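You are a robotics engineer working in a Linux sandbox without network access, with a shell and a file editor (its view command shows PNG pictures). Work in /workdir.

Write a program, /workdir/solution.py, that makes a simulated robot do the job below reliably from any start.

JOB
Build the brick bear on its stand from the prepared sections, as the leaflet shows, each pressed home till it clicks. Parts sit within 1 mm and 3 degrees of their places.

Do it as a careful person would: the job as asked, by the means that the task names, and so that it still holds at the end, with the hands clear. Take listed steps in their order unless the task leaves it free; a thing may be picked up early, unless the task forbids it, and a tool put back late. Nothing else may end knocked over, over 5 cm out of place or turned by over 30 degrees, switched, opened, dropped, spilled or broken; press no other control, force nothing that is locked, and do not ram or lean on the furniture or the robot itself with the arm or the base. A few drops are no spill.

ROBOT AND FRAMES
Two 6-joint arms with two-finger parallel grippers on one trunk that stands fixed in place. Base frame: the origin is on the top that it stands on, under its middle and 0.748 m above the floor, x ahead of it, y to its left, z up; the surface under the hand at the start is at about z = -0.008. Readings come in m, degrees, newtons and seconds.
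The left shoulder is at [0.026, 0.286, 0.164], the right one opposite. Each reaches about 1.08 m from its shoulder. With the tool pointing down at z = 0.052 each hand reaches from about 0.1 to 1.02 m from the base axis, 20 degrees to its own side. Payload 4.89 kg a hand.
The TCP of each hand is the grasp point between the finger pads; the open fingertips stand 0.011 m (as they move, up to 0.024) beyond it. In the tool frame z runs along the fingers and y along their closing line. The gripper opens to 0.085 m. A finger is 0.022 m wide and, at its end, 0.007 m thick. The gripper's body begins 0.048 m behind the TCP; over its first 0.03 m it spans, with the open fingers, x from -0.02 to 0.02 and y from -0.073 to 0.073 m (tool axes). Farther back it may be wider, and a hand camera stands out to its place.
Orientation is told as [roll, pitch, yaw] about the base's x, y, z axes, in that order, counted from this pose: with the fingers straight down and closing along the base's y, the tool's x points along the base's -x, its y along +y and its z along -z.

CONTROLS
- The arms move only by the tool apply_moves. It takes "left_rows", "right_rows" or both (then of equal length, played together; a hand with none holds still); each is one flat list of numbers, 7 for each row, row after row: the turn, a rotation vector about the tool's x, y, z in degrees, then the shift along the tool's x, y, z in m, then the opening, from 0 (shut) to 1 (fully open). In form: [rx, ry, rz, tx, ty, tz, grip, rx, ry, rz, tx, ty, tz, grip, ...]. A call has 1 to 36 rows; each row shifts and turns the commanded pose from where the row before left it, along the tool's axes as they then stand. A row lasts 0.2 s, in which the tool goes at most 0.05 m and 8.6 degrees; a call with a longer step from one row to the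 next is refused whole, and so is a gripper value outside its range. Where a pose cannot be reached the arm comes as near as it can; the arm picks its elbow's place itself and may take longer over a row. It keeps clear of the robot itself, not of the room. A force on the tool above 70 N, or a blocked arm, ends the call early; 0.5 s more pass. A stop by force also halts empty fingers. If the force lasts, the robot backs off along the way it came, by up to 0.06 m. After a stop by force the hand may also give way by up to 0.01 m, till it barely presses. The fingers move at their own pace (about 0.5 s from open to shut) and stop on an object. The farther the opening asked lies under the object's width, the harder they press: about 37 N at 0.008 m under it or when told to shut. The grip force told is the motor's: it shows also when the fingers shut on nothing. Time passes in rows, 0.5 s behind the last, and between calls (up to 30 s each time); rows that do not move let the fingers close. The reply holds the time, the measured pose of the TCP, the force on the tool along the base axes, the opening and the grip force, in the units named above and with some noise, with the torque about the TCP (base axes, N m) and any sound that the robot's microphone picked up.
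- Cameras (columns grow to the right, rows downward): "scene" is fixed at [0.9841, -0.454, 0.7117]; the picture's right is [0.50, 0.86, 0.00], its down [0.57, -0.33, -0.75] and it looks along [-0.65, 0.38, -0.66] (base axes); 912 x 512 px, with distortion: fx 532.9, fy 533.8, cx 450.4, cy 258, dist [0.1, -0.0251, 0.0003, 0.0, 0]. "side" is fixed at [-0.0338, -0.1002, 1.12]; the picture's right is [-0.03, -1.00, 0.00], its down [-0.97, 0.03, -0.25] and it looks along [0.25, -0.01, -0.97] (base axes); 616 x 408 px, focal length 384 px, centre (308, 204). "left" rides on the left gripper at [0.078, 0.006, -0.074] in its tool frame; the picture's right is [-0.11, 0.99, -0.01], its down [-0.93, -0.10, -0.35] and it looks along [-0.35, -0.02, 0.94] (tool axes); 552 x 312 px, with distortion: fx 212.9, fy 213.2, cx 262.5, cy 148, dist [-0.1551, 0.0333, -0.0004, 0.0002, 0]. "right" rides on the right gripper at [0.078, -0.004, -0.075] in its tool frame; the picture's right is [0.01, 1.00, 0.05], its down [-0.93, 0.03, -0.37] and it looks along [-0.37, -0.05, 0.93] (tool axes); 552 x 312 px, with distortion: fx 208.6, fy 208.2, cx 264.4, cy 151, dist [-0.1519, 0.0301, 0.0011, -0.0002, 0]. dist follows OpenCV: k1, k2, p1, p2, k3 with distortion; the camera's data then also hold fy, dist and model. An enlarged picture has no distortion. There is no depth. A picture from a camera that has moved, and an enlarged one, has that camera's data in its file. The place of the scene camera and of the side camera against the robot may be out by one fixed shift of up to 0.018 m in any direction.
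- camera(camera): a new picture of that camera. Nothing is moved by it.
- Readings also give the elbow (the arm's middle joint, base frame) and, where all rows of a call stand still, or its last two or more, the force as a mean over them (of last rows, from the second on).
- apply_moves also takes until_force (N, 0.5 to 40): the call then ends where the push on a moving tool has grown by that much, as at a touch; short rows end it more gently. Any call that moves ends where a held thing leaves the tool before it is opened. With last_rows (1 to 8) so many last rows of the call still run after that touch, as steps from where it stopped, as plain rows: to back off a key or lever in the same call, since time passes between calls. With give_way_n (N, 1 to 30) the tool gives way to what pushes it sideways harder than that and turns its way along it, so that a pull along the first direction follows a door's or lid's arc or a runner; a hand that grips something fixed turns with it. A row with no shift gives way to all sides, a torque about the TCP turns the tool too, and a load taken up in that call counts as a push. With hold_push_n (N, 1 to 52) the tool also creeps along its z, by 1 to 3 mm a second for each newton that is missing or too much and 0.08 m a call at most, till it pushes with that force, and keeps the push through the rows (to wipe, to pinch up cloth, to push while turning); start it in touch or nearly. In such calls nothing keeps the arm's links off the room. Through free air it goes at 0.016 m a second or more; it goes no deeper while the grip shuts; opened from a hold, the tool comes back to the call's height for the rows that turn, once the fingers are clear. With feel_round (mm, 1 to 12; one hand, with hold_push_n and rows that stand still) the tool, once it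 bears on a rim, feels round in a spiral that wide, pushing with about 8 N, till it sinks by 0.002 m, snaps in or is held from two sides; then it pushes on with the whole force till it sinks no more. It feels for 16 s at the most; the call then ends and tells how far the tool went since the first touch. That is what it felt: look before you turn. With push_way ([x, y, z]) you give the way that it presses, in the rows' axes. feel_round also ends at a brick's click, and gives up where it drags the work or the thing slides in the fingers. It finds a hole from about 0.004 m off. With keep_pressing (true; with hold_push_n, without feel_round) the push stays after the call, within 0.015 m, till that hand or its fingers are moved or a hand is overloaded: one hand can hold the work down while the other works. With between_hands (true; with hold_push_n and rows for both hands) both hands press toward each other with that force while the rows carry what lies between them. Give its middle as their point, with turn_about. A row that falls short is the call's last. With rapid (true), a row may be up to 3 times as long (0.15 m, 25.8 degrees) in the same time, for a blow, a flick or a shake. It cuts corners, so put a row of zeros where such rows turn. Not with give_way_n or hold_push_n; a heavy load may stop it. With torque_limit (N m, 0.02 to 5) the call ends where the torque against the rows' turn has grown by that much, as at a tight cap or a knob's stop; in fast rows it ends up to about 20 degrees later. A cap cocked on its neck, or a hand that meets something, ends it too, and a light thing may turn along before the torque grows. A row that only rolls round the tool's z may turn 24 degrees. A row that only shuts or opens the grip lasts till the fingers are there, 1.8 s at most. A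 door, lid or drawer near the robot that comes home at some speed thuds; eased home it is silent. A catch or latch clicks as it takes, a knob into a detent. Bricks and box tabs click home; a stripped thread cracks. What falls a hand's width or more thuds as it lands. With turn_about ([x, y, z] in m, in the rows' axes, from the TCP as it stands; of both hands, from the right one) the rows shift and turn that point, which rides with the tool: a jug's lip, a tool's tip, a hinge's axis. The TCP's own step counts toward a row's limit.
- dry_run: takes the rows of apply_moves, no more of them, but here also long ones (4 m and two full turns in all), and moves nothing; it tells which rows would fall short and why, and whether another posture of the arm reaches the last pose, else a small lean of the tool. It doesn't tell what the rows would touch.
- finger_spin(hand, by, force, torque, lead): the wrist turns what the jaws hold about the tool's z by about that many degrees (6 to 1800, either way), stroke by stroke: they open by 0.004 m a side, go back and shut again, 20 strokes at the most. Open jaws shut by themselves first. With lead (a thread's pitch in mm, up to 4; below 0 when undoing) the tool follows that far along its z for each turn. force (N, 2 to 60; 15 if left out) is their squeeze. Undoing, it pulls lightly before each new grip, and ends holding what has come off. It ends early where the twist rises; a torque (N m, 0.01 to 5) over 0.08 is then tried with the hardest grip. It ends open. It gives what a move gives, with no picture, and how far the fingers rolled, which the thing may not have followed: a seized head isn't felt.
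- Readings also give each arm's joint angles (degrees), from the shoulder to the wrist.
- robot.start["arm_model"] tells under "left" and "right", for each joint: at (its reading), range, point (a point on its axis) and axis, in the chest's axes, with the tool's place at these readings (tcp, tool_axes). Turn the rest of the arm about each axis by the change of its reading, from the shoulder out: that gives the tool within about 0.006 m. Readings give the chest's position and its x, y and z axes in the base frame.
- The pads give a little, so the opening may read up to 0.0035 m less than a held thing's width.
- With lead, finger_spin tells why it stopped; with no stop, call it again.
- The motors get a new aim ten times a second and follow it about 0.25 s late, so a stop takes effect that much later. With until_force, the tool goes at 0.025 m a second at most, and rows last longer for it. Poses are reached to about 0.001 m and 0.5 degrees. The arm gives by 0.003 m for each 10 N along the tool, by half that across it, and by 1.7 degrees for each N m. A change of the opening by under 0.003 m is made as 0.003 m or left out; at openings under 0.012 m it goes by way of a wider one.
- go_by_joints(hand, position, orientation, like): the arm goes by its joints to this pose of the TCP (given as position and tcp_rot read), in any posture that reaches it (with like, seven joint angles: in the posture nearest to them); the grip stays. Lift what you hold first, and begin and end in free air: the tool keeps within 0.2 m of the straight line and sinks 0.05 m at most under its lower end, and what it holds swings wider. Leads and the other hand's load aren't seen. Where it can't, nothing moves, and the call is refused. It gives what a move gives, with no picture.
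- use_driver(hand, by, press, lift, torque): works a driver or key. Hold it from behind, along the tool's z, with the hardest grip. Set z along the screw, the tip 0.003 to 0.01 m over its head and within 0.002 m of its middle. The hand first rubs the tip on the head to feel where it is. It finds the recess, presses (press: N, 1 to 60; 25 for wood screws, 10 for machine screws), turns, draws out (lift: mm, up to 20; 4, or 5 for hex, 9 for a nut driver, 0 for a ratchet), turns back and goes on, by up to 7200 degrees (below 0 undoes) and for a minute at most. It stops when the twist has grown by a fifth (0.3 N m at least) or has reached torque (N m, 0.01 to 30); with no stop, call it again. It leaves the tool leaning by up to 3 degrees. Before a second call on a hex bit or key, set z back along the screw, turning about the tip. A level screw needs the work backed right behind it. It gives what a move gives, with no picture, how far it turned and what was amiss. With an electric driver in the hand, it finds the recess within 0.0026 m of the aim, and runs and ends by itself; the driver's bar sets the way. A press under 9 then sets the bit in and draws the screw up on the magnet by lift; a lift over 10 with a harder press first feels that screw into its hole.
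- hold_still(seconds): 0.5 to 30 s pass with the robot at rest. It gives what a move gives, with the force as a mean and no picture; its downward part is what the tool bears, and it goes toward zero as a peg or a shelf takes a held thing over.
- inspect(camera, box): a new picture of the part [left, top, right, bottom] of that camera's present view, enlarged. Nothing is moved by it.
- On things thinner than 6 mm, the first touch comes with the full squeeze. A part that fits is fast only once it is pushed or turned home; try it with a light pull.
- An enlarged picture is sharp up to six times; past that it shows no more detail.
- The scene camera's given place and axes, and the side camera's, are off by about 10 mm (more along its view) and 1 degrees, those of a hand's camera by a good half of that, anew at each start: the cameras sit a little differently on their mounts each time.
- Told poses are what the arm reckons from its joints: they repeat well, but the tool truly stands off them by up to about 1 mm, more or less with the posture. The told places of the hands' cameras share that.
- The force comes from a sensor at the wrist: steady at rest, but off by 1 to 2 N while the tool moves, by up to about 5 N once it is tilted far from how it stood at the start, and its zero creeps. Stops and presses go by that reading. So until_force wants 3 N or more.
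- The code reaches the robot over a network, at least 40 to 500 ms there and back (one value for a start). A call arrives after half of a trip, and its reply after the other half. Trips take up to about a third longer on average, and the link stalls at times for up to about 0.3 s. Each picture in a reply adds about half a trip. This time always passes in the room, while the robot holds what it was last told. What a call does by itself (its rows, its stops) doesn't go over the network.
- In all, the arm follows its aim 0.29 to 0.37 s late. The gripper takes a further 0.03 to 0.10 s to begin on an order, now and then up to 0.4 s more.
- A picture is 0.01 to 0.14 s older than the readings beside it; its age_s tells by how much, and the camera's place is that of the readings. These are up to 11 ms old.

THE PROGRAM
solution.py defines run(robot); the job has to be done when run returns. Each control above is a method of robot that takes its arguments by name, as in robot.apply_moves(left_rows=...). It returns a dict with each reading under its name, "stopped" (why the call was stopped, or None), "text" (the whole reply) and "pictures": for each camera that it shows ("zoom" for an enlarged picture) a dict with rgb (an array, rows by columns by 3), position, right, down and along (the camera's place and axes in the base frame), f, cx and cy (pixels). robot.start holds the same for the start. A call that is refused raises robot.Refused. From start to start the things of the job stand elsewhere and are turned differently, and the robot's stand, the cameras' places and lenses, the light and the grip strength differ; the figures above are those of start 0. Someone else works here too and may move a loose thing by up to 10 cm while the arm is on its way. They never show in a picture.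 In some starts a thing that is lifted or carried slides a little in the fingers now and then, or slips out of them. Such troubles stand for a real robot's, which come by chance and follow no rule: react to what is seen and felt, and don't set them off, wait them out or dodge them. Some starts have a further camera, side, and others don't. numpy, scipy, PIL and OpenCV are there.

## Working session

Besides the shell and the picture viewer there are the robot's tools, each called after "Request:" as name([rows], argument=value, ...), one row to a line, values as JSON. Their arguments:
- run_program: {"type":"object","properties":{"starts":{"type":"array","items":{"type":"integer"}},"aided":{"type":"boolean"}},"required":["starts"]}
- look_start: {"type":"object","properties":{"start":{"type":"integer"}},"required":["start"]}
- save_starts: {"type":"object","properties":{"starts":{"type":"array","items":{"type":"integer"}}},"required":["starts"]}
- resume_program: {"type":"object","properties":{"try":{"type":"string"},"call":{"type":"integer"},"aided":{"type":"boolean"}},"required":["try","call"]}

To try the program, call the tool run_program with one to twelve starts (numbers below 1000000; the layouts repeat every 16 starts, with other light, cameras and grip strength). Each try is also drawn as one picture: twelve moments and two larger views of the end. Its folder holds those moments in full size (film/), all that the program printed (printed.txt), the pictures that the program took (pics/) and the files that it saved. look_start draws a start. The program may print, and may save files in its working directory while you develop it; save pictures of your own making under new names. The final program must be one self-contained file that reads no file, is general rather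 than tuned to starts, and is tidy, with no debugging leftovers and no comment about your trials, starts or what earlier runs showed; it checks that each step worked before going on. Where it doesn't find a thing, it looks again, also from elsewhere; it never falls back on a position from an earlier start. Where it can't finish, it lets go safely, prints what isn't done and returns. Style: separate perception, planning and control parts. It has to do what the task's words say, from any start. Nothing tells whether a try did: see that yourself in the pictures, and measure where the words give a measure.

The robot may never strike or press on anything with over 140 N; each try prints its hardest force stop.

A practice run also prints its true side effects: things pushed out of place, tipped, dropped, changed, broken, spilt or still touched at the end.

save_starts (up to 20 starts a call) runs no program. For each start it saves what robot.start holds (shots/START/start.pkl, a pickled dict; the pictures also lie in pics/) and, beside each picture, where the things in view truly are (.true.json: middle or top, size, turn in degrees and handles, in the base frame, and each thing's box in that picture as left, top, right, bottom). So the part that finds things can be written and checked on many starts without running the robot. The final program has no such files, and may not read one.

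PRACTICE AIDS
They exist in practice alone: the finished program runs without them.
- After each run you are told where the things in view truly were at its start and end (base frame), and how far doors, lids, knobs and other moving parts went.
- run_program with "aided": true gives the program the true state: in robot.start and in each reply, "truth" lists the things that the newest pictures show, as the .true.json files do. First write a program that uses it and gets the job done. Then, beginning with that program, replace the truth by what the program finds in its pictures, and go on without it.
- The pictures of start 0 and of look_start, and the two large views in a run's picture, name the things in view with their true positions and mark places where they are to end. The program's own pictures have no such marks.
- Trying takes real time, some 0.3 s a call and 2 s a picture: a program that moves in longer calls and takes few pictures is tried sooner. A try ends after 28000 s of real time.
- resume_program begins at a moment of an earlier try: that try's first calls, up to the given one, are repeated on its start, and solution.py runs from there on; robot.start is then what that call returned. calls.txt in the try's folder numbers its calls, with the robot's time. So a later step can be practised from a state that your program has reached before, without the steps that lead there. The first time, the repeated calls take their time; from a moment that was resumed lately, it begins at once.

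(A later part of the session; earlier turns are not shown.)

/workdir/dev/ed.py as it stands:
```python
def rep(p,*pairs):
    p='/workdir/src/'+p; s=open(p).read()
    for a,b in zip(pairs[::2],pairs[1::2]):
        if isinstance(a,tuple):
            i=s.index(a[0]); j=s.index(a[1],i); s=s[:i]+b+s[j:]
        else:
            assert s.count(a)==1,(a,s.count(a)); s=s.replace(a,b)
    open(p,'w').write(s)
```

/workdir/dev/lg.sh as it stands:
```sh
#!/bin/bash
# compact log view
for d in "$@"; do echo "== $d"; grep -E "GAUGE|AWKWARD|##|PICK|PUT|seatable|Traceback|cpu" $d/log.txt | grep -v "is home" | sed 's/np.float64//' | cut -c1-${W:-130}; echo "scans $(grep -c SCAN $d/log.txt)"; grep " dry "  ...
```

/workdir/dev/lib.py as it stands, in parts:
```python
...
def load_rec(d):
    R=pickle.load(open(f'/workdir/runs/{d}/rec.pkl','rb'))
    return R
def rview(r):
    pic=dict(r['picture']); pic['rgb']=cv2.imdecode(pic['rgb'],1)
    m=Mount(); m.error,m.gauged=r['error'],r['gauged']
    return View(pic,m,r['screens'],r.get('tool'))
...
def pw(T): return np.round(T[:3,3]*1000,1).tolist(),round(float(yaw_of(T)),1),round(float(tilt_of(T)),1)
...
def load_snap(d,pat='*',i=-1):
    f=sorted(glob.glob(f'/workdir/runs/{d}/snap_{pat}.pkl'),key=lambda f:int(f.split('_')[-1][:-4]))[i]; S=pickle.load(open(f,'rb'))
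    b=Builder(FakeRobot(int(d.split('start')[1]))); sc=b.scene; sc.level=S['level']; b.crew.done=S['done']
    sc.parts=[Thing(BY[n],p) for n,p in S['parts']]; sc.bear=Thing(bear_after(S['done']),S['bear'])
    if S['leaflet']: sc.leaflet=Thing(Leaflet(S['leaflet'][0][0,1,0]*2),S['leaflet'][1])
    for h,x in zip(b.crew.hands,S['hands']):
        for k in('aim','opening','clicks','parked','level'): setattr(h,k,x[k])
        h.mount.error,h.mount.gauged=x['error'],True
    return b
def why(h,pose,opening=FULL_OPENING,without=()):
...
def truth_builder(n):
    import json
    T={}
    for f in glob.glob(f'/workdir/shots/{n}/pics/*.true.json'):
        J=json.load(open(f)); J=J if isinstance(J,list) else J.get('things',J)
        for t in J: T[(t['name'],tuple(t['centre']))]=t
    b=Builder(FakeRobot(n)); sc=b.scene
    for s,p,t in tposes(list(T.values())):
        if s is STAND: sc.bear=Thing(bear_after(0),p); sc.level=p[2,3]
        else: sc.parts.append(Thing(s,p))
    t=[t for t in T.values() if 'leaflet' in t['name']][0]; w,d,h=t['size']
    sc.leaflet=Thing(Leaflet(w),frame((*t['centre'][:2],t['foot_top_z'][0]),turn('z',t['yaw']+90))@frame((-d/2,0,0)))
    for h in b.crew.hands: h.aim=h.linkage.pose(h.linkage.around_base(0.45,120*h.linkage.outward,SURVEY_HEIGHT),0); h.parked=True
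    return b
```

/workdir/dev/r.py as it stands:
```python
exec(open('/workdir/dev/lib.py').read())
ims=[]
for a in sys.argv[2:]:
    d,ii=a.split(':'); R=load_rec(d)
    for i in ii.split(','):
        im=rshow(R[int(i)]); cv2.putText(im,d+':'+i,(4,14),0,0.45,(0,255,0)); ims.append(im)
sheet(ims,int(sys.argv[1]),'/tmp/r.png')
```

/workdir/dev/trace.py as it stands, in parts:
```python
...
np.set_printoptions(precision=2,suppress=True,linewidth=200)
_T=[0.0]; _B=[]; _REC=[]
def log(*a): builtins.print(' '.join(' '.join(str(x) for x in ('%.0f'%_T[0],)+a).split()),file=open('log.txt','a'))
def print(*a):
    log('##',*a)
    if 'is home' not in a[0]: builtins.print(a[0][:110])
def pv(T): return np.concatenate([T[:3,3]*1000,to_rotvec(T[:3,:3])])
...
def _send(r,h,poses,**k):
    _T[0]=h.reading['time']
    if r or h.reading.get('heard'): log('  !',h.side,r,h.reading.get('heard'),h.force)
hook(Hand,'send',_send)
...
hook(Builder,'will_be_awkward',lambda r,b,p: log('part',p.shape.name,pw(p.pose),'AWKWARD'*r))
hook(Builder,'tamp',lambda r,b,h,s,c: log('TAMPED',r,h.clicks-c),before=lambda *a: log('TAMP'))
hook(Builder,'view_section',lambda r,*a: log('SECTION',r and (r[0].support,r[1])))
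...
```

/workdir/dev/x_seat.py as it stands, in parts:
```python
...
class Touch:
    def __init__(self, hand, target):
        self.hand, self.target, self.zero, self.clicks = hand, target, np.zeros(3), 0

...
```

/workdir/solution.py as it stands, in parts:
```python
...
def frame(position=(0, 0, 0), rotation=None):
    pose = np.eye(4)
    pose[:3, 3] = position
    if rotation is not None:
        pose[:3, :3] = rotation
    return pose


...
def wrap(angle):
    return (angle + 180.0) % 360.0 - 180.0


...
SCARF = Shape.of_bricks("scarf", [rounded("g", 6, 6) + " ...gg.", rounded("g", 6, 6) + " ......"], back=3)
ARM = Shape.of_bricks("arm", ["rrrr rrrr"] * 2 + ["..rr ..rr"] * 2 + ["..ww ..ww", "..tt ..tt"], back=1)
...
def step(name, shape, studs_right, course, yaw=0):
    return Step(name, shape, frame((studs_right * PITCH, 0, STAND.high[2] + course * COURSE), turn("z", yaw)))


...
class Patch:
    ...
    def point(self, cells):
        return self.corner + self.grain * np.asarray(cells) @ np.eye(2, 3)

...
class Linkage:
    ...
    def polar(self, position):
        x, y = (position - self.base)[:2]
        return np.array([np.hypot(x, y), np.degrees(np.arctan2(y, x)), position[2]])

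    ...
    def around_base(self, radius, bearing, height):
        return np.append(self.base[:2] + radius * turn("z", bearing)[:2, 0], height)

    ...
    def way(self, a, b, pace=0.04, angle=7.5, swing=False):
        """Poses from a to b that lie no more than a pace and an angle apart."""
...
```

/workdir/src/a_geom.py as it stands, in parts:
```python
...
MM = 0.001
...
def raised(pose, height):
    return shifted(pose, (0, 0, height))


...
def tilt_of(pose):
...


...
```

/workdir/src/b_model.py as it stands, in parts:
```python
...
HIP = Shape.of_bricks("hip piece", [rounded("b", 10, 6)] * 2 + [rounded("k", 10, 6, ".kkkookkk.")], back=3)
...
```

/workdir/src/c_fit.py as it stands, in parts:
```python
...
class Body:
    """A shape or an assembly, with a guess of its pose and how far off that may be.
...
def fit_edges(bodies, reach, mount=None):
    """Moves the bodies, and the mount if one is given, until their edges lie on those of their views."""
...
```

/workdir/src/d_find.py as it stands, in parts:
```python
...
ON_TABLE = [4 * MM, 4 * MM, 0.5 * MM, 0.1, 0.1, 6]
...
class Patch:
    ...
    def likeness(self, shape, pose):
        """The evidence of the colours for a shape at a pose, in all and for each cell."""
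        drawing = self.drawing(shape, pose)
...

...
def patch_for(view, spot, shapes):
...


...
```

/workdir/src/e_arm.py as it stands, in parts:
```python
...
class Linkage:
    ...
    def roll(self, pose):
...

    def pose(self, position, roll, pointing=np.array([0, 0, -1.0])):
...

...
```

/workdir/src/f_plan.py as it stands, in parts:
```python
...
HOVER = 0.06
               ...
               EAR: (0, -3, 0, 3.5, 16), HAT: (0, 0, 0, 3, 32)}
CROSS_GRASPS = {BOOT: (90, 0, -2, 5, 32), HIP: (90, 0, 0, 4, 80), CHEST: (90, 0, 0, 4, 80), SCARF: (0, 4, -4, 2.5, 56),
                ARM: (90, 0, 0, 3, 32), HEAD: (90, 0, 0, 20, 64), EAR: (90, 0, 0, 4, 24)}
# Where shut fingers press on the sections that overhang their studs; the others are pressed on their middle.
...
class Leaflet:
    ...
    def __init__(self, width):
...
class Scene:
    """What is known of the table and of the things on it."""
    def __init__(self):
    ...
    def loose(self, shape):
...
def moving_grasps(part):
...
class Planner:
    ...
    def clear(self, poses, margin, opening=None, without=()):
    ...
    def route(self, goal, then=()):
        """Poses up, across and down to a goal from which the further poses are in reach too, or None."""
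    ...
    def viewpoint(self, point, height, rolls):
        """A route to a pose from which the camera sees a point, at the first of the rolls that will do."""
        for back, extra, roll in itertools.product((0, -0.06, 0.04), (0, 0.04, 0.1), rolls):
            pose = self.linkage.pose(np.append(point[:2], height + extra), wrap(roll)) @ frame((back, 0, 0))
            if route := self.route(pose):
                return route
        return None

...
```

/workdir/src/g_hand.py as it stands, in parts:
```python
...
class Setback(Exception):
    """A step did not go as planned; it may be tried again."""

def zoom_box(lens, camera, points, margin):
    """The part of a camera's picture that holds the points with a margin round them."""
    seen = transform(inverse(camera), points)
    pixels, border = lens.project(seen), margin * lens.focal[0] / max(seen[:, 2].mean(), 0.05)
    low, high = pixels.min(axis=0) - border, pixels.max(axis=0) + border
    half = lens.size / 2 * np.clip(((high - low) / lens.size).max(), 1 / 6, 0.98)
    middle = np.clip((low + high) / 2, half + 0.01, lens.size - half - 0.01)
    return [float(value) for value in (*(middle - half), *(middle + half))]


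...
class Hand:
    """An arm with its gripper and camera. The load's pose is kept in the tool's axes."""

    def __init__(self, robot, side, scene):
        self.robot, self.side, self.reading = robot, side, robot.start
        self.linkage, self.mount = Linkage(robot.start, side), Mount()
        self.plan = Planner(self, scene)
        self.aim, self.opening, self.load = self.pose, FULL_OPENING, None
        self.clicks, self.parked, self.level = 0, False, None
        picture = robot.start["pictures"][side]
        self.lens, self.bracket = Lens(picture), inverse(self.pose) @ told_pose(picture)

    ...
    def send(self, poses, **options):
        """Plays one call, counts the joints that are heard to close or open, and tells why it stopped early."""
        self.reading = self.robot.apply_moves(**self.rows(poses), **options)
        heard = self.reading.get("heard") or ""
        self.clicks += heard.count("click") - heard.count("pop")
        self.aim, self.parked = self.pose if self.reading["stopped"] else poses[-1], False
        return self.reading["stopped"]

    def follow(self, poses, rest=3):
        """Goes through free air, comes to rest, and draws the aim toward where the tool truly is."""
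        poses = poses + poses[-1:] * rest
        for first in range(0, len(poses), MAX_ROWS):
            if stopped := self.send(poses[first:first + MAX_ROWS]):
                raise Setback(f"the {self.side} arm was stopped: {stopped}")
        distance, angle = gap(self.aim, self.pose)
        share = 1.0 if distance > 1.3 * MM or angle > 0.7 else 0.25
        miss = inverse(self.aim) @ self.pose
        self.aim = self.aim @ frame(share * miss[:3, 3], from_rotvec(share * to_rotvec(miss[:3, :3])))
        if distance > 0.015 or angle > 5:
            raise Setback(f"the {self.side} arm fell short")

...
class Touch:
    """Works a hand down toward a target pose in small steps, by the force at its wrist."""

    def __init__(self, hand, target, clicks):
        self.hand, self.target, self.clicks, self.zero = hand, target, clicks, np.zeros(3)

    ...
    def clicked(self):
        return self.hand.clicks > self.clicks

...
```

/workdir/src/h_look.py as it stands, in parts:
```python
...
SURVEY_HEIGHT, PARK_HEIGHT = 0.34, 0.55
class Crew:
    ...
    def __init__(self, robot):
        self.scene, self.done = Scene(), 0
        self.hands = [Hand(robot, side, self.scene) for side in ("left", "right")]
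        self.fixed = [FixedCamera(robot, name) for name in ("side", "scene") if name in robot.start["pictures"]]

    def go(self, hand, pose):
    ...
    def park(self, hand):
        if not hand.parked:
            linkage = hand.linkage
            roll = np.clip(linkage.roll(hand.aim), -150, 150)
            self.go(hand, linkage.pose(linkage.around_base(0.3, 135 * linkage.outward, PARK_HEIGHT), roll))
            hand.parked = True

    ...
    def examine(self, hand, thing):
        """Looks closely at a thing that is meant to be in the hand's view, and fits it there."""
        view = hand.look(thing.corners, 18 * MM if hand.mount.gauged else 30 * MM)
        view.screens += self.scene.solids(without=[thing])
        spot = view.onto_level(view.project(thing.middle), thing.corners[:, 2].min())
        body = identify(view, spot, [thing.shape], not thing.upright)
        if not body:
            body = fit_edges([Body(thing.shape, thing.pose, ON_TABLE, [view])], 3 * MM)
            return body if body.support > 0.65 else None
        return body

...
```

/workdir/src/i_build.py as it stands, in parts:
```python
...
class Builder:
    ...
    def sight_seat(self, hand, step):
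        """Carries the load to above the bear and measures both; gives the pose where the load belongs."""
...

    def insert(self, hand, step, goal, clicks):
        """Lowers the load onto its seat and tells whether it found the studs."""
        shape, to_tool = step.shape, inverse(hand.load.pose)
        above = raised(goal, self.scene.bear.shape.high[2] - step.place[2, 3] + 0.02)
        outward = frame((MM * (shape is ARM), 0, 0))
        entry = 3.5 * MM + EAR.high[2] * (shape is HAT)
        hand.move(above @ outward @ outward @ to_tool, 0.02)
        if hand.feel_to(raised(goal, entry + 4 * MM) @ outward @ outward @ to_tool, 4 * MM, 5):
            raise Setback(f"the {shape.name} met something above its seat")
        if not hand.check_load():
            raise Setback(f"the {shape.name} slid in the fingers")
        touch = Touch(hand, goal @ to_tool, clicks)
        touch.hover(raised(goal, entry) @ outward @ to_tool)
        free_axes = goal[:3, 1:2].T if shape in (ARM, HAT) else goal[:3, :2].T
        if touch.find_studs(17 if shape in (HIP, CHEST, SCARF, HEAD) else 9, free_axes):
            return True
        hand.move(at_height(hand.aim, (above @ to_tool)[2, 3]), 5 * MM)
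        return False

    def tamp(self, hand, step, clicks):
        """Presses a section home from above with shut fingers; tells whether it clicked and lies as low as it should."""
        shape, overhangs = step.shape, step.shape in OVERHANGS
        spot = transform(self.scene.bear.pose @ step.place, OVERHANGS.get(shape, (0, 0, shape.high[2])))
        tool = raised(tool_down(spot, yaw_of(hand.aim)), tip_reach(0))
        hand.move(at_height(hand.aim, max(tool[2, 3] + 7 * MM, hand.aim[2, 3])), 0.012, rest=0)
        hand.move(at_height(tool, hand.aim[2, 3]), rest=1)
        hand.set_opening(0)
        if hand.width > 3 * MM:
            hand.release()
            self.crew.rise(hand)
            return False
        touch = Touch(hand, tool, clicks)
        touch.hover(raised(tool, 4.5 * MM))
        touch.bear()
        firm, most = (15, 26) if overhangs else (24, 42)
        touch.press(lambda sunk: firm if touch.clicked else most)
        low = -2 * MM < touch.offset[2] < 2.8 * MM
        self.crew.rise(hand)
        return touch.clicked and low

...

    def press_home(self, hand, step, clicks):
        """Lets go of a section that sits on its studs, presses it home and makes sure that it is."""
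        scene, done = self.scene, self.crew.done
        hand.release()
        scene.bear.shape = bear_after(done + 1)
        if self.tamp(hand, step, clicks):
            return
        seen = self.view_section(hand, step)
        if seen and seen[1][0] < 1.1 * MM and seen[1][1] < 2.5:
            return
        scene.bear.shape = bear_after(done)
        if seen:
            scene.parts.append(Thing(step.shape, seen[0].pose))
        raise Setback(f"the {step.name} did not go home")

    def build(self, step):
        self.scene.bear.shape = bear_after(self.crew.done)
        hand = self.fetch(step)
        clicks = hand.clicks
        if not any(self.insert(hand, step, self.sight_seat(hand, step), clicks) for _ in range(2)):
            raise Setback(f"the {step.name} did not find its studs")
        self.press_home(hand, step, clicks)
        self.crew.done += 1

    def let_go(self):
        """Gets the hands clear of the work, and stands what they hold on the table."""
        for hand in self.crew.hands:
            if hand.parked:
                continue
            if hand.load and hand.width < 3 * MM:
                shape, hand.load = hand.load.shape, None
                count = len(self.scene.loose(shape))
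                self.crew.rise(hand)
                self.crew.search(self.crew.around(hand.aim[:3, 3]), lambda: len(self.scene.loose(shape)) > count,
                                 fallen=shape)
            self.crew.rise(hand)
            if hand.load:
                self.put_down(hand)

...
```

```bash
cd /workdir && for d in runs/027_*; do W=75 dev/lg.sh $d | grep -vE "GAUGE|cpu" | awk '!s[substr($0,index($0," "))]++' | head -16; done
```

```text
== runs/027_start0
160 part scarf ([196.1, -336.1, -8.1], -161.0, 0.0) AWKWARD
160 part leg ([264.6, -300.6, -8.1], 43.7, 0.0) AWKWARD
160 part leg ([98.6, -4.9, -8.1], 31.4, 0.0) AWKWARD
160 PICK left scarf ([196.1, -336.1, -8.0], -161.0, 0.0) roll 75 w 0.056
209 ## Setback: the fingers did not close well on the scarf.
211 PICK left scarf ([186.9, -332.3, -8.5], -161.3, 0.0) roll 75 w 0.056
224 PICK left scarf ([184.7, -328.9, -8.8], -159.5, 0.0) roll 77 w 0.056
239 PICK left scarf ([181.9, -325.9, -9.0], -157.5, 0.0) roll 80 w 0.056
254 PICK left scarf ([179.4, -323.0, -9.1], -156.2, 0.0) roll 81 w 0.056
283 PUT left ([324.1, 99.8, -8.0], -89.9, 0.0)
283 PICK left leg ([264.6, -300.6, -8.0], 43.7, 0.0) roll 19 w 0.032
318 PUT left ([219.9, 139.4, -8.0], -90.0, 0.0)
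318 PICK left leg ([98.6, -4.9, -8.0], 31.4, 0.0) roll -94 w 0.032
353 PUT left ([319.6, 199.7, -8.0], 90.0, 0.0)
361 seatable ['l2r2', 'l2r2', 'l2r2', 'l2r2', 'l2r2', 'l2r2', 'l2r2', 'l2r2
== runs/027_start10
164 part boot ([254.0, 457.1, -5.4], -176.9, 0.0) AWKWARD
164 PICK left boot ([254.0, 457.1, -5.2], -176.9, 0.0) roll -34 w 0.048
219 PUT left ([309.0, -99.8, -5.2], -90.0, 0.0)
232 seatable ['l2r2', 'l2r2', 'l2r2', 'l2r2', 'l2r2', 'l2r2', 'l2r2', 'l2r2
scans 2

== runs/027_start12
149 part leg ([215.6, 353.1, 0.3], 24.9, 0.0) AWKWARD
149 PICK right leg ([215.6, 353.1, 0.3], 24.9, 0.0) roll 50 w 0.032
200 PUT right ([359.1, 180.0, 0.3], -90.2, 0.0)
214 seatable ['l2r2', 'l2r2', 'l2r2', 'l2r2', 'l2r2', 'l2r2', 'l2r2', 'l2r2
scans 2

== runs/027_start13
158 part head ([34.3, 133.2, -2.7], -151.6, 0.0) AWKWARD
158 part leg ([38.9, -251.1, -2.7], 27.1, 0.0) AWKWARD
158 part arm ([256.2, -393.1, -2.7], 77.7, 0.0) AWKWARD
158 PICK right head ([34.3, 133.2, -2.7], -151.6, 0.0) roll -43 w 0.048
187 ## Setback: the head lies otherwise than was planned for.
189 PICK right head ([36.9, 132.3, -3.1], 27.4, 0.0) roll -43 w 0.048
226 PUT right ([316.5, 120.2, -2.7], 89.9, 0.0)
240 PICK left leg ([38.9, -251.1, -2.7], 27.1, 0.0) roll 17 w 0.032
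282 PUT left ([320.8, -120.4, -2.7], 89.9, 0.0)
282 PICK left arm ([256.2, -393.1, -2.7], 77.7, 0.0) roll 49 w 0.032
313 PUT left ([219.4, 119.8, -2.7], -0.1, 0.0)
322 seatable ['r1', 'r1', 'r1', 'r1', 'r1', 'r1', 'r2', 'r1', 'r1', 'r1', '
scans 2

== runs/027_start15
150 part arm ([229.3, 298.6, -0.8], -19.5, 0.0) AWKWARD
150 part scarf ([233.0, -444.3, -0.8], 28.6, 0.0) AWKWARD
150 PICK right arm ([229.3, 298.6, -0.8], -19.5, 0.0) roll 5 w 0.032
211 PUT right ([199.8, -59.5, -0.8], 0.1, 0.0)
211 PICK right scarf ([233.0, -444.3, -0.8], 28.6, 0.0) roll 57 w 0.056
242 PUT right ([236.0, 160.5, -0.8], 89.8, 0.0)
257 seatable ['l2', 'l2', 'l2', 'l2', 'l2', 'l2', 'l2', 'l2', 'l2', 'l2', '
scans 2
 1 r the arm would meet the robot's body;;
== runs/027_start3
149 part chest piece ([246.7, 338.1, -9.6], -99.9, 0.0) AWKWARD
149 part hip piece ([183.2, -393.9, -9.6], -172.7, 0.0) AWKWARD
149 part ear ([143.7, -300.9, -9.6], 24.7, 0.0) AWKWARD
149 PICK right chest piece ([246.7, 338.1, -9.6], -99.9, 0.0) roll -70 w 0.
206 PUT right ([359.9, 99.7, -9.6], -179.8, 0.0)
206 PICK right hip piece ([183.2, -393.9, -9.6], -172.7, 0.0) roll 23 w 0.0
235 ## Setback: the hip piece is not where it was.
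241 ## Setback: the right arm has no free way.
249 ## Giving up: there were too many setbacks in a row.
265 ## Not done: first boot, second boot, first leg, second leg, hip piece,
scans 3
 47 r the arm would meet the robot's body;;
== runs/027_start7
131 part arm ([250.6, 446.3, -4.3], -102.1, 0.0) AWKWARD
131 PICK left arm ([250.6, 446.3, -4.2], -102.1, 0.0) roll -42 w 0.032
175 PUT left ([200.2, -220.3, -4.2], 0.1, 0.0)
190 seatable ['l2r2', 'l2r2', 'l2r2', 'l2r2', 'l2r2', 'l2r2', 'l2r2', 'l2r2
scans 1
 1 l the arm would meet the robot's body;;
== runs/027_start8
143 part hat ([454.1, -331.2, -8.7], 55.7, 0.0) AWKWARD
143 part ear ([318.8, -362.0, -8.7], 63.8, 0.0) AWKWARD
143 PICK right hat ([454.1, -331.2, -8.7], 55.7, 0.0) roll -28 w 0.032
178 PUT right ([340.9, -40.5, -8.7], 89.7, 0.0)
178 PICK right ear ([318.8, -362.0, -8.7], 63.8, 0.0) roll -8 w 0.024
206 PUT right ([439.9, -20.5, -8.7], 0.3, 0.0)
217 seatable ['l1', 'l1', 'l1', 'l1', 'l1', 'l1', 'l2', 'l1', 'l1', 'l1', '
scans 2
```

```bash
cd /workdir; awk '$1>=206 && $1<242' runs/027_start3/log.txt | uniq | cut -c1-130 | head -24; python3 dev/r.py 2 027_start3:$(grep -B9 "hip piece is not" runs/027_start3/log.txt | grep " id " | head -2 | awk '{print $3}' | paste -sd,)
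```

```text
206 PUT right ([359.9, 99.7, -9.6], -179.8, 0.0)
206 PICK right hip piece ([183.2, -393.9, -9.6], -172.7, 0.0) roll 23 w 0.048
211 id 27 [181.0, -401.0, -10.0] 1 False ('hip piece', ([180.2, -394.1, -9.4], -174.3, 0.0), '0.54 2.69')
216 id 28 [184.0, -394.0, -10.0] 1 False None
216 dry r 12 row 3: the arm would meet the robot's body; short by
216 dry r 13 row 3: the arm would meet the robot's body; short by
216 dry r 14 row 3: the arm would meet the robot's body; short by
216 dry r 16 row 3: the arm would meet the robot's body; short by
216 dry r 17 row 3: the arm would meet the robot's body; short by
216 dry r 18 row 3: the arm would meet the robot's body; short by
216 dry r 9 row 3: the arm would meet the robot's body; short by
216 dry r 9 row 4: the arm would meet the robot's body; short by
216 dry r 10 row 3: the arm would meet the robot's body; short by
216 dry r 12 row 3: the arm would meet the robot's body; short by
216 dry r 13 row 3: the arm would meet the robot's body; short by
216 dry r 14 row 3: the arm would meet the robot's body; short by
216 dry r 16 row 3: the arm would meet the robot's body; short by
216 dry r 17 row 3: the arm would meet the robot's body; short by
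216 dry r 18 row 2: the arm would meet the robot's body; short by
216 dry r 9 row 3: the arm would meet the robot's body; short by
216 dry r 11 row 3: the arm would meet the robot's body; short by
216 dry r 13 row 3: the arm would meet the robot's body; short by
216 dry r 12 row 3: the arm would meet the robot's body; short by
216 dry r 13 row 3: the arm would meet the robot's body; short by
```

View /tmp/r.png

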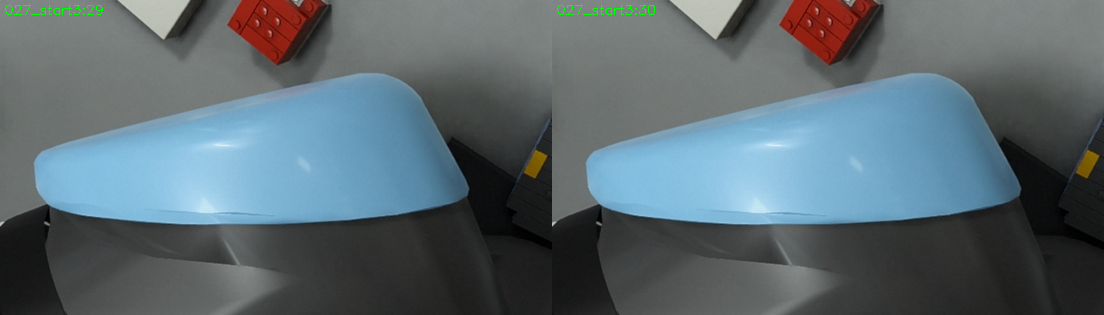

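```bash
cd /workdir && python3 dev/r.py 2 027_start3:27,28; python3 - <<'E'
exec(open('/workdir/dev/lib.py').read())
R=load_rec('027_start3'); b=truth_builder(3); hip=b.scene.loose(HIP)[0]
for i in (27,28):
    v=rview(R[i]); body=fit_edges([Body(HIP,hip.pose,ON_TABLE,[v])],3*MM); print(pw(v.pose),pw(body.pose),body.support,patch_for(v,R[i]['spot'],[HIP]).likeness(HIP,body.pose))
h=b.crew.hands[0]
for g in moving_grasps(hip)[:10]:
    t=hip.pose@g.tool; print(round(180-tilt_of(t)),round(h.linkage.roll(t)),why(h,t,g.width+.007,[hip]),why(h,raised(t,HOVER)))
E
```

```text
([219.2, -268.5, 164.1], 4.5, 133.9) ([180.2, -393.9, -9.2], -174.2, 0.0) 0.5380196886667054 (np.float32(6868.1904), np.float64(2.6944646644517456))
([176.5, -398.8, 185.5], 97.3, 169.8) ([180.5, -393.7, -9.3], -174.3, 0.0) 0.5976255768434031 (np.float32(2008.8708), np.float64(0.9974532520404047))
0 79 [] []
18 73 [] []
18 84 [] []
35 65 [] []
35 90 [] []
0 -101 [] []
18 -96 [] []
18 -107 [] []
35 -90 [] []
35 -115 [] []
```

View /tmp/r.png

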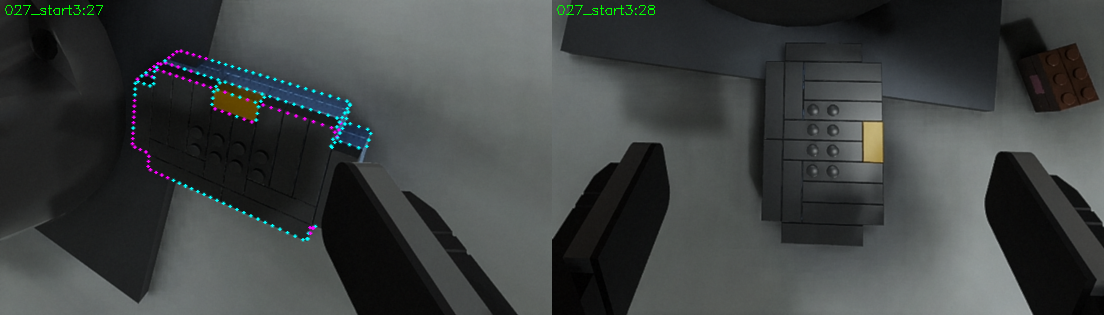

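```bash
cd /workdir && grep -h "TAMPED\|is home" runs/025_start{7,11}/log.txt | awk '{$1="";print}' | paste - - | tr -s ' ' | tr '\n' ';'; echo; grep -h -A60 "STEP hip" runs/025_start7/log.txt | grep -A40 " bear " | cut -c1-80 | tail -32
```

```text
 TAMPED True 1	 ## The first boot is home.; TAMPED True 1	 ## The second boot is home.; TAMPED True 1	 ## The first leg is home.; TAMPED True 1	 ## The second leg is home.; TAMPED True 1	 ## The hip piece is home.; TAMPED True 1	 ## The first boot is home.; TAMPED True 1	 ## The second boot is home.; TAMPED True 1	 ## The first leg is home.; TAMPED True 1	 ## The second leg is home.; TAMPED True 1	 ## The hip piece is home.;
499 find_studs [0.03 0.21 0.99] [-0.19 0.15 -0.23] [-2.11 -5.25 4.99]
500 push [-0.02 -0. 0.99] [ 0.11 0.05 -0.23] [-0.11 -1.15 3.72]
502 push [-0.02 -0. 0.99] [ 0.11 0.05 -0.23] [-0.83 -1.89 8.44]
503 push [ 0. -0.1 0.99] [ 0.31 0.05 -0.23] [-0.62 -0.36 12.86]
505 push [-0.07 0.19 0.89] [ 0.31 -0.05 -0.23] [-1.47 -1.4 17.59]
506 ! left None click [-1.66 2.6 18.89]
506 push [-0.09 -0.12 -0.21] [ 0.21 -0.05 -0.13] [-1.6 -2.02 18.36]
508 press [-0.09 -0.12 -0.21] [ 0.21 -0.05 -0.13] [-0.24 -0.86 3.64]
508 INSERTED True
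509 TAMP
516 hover [0.11 0.02 3.9 ] [-0.3 -0.1 -0.09] [-0.38 -0.55 0.51]
518 hover [0.11 0.02 3.9 ] [-0.3 -0.1 -0.09] [-0.36 -0.52 0.54]
519 push [-0.91 -0.02 2.9 ] [-0.3 -0.1 -0.09] [ 0. -0.23 -0.03]
521 push [-0.13 0.17 1.8 ] [-0.3 -0.1 -0.09] [-0.01 -0.04 -0.06]
522 push [-0.03 0.19 1.6 ] [-0.3 0. -0.09] [-0.08 -0.22 2.23]
524 push [-0.03 0.19 1.5 ] [-0.3 0. -0.09] [-0.89 -1.53 7.88]
525 push [-0.03 0.19 1.5 ] [-0.3 0. -0.09] [-1.34 -2.19 10.82]
527 push [-0.11 0.07 1.4 ] [-0.1 -0.1 -0.09] [-1.05 -0.34 15.29]
528 push [-0.15 0.27 1.3 ] [-0.1 -0.3 -0.09] [ 1.27 -1.45 19.99]
530 push [0.09 0.12 1.3 ] [ 0.2 -0.2 -0.08] [-1.29 -0.11 24.45]
531 press [0.16 0.24 1.5 ] [-0.3 -0.1 -0.09] [-0.08 0.04 3.8 ]
532 TAMPED True 1
532 ## The hip piece is home.
532 STEP chest piece
532 park left
544 ## Setback: no hand can take the chest piece to its seat.
544 STEP chest piece
544 ## Setback: no hand can take the chest piece to its seat.
544 STEP chest piece
544 ## Setback: no hand can take the chest piece to its seat.
544 STEP chest piece
544 ## Setback: no hand can take the chest piece to its seat.
```

```bash
cd /workdir && python3 - <<'E'
exec(open('/workdir/dev/ed.py').read())
rep('f_plan.py','SCARF: (0, 4, -4, 2.5, 56),\n                ARM','\n                SCARF: (0, -12.5, 0, 2.5, 48), ARM',
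'''        for back, extra, roll in itertools.product((0, -0.06, 0.04), (0, 0.04, 0.1), rolls):
            pose = self.linkage.pose(np.append(point[:2], height + extra), wrap(roll)) @ frame((back, 0, 0))
            if route := self.route(pose):
''','''        radius, bearing, _ = self.linkage.polar(point)
        for back, extra, roll in itertools.product((0, -0.06, 0.04), (0, 0.04, 0.1), rolls):
            position = self.linkage.around_base(np.clip(radius, 0.32, 0.78), bearing, height + extra)
            if route := self.route(self.linkage.pose(position, wrap(roll)) @ frame((back, 0, 0))):
''')
s=open('/workdir/src/f_plan.py').read().replace('80), \n','80),\n'); open('/workdir/src/f_plan.py','w').write(s)
rep('g_hand.py','''def zoom_box(''','''class Microphone:
    """Counts the joints that have clicked shut since the last finished step, less those that have popped open."""
    clicks = 0

    def listen(self, reading):
        heard = reading.get("heard") or ""
        self.clicks += heard.count("click") - heard.count("pop")


def zoom_box(''',
'''    def __init__(self, robot, side, scene):
        self.robot, self.side, self.reading = robot, side, robot.start
''','''    def __init__(self, robot, side, scene, microphone):
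        self.robot, self.side, self.reading, self.microphone = robot, side, robot.start, microphone
''','self.clicks, self.parked, self.level = 0, False, None','self.trail, self.parked, self.level = [], False, None',
'''"""Plays one call, counts the joints that are heard to close or open, and tells why it stopped early."""''','''"""Plays one call, and tells why it stopped early."""''',
'''        heard = self.reading.get("heard") or ""
        self.clicks += heard.count("click") - heard.count("pop")
        self.aim''','''        self.microphone.listen(self.reading)
        self.aim''',
'''        poses = poses + poses[-1:] * rest
''','''        self.trail, poses = [self.aim] + poses, poses + poses[-1:] * rest
''',
'''    def __init__(self, hand, target, clicks):
        self.hand, self.target, self.clicks, self.zero = hand, target, clicks, np.zeros(3)''','''    def __init__(self, hand, target):
        self.hand, self.target, self.zero = hand, target, np.zeros(3)''',
'return self.hand.clicks > self.clicks','return self.hand.microphone.clicks > 0')
rep('h_look.py','''        self.scene, self.done = Scene(), 0
        self.hands = [Hand(robot, side, self.scene) for''','''        self.scene, self.microphone, self.done = Scene(), Microphone(), 0
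        self.hands = [Hand(robot, side, self.scene, self.microphone) for''',
('            roll = np.clip(linkage.roll(hand.aim), -150, 150)','            hand.parked = True'),'''            position = linkage.around_base(0.3, 135 * linkage.outward, PARK_HEIGHT)
            pose = linkage.pose(position, np.clip(linkage.roll(hand.aim), -150, 150))
            if hand.trail and not hand.plan.route(pose) and hand.plan.clear(hand.trail, 2 * MM):
                hand.follow(linkage.way(hand.aim, hand.trail[-1]) + hand.trail[::-1])
            self.go(hand, pose)
''',
'''            return body if body.support > 0.65 else None
''','''            coloured = patch_for(view, spot, [thing.shape]).likeness(thing.shape, body.pose)[1] > 0.5
            return body if body.support > (0.5 if coloured else 0.65) else None
''')
rep('i_build.py','def insert(self, hand, step, goal, clicks):','def insert(self, hand, step, goal):','Touch(hand, goal @ to_tool, clicks)','Touch(hand, goal @ to_tool)',
'def tamp(self, hand, step, clicks):','def tamp(self, hand, step):','Touch(hand, tool, clicks)','Touch(hand, tool)',
'def press_home(self, hand, step, clicks):','def press_home(self, hand, step):','self.tamp(hand, step, clicks)','self.tamp(hand, step)',
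('        clicks = hand.clicks\n','    def let_go'),'''        try:
            if not any(self.insert(hand, step, self.sight_seat(hand, step)) for _ in range(2)):
                raise Setback(f"the {step.name} did not find its studs")
        except Setback:
            if self.crew.microphone.clicks <= 0:
                raise
        self.press_home(hand, step)
        self.crew.done += 1
        self.crew.microphone.clicks = 0

''')
p='/workdir/dev/trace.py'; s=open(p).read()
s=s.replace("lambda r,b,h,s,c: log('TAMPED',r,h.clicks-c)","lambda r,b,h,s: log('TAMPED',r,h.microphone.clicks)").replace("('aim','opening','clicks','parked','level')","('aim','opening','parked','level')")
s=s.replace("log('  !',h.side,r,h.reading.get('heard'),h.force)","log('  !',h.side,r and (r[11:17]+r.split(':')[1][:26]),h.reading.get('heard'),h.force,pw(h.pose)[0] if r else '')")
s=s.replace("""    if 'is home' not in a[0]: builtins.print(a[0][:110])""","""    if 'is home' not in a[0] and a[0] not in _S: _S.append(a[0]); builtins.print(a[0][:90])""").replace("_T=[0.0];","_S=[]; _T=[0.0];")
open(p,'w').write(s)
p='/workdir/dev/lib.py'; s=open(p).read().replace("('aim','opening','clicks','parked','level')","('aim','opening','parked','level')").replace("around_base(0.45,120*h.linkage.outward,SURVEY_HEIGHT)","around_base(0.3,135*h.linkage.outward,PARK_HEIGHT)"); open(p,'w').write(s)
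E
cat src/*.py dev/trace.py > solution.py && python3 -c "import solution" && (python3 -m pyflakes solution.py 2>/dev/null | head -5); echo ok
```

```text
ok
```

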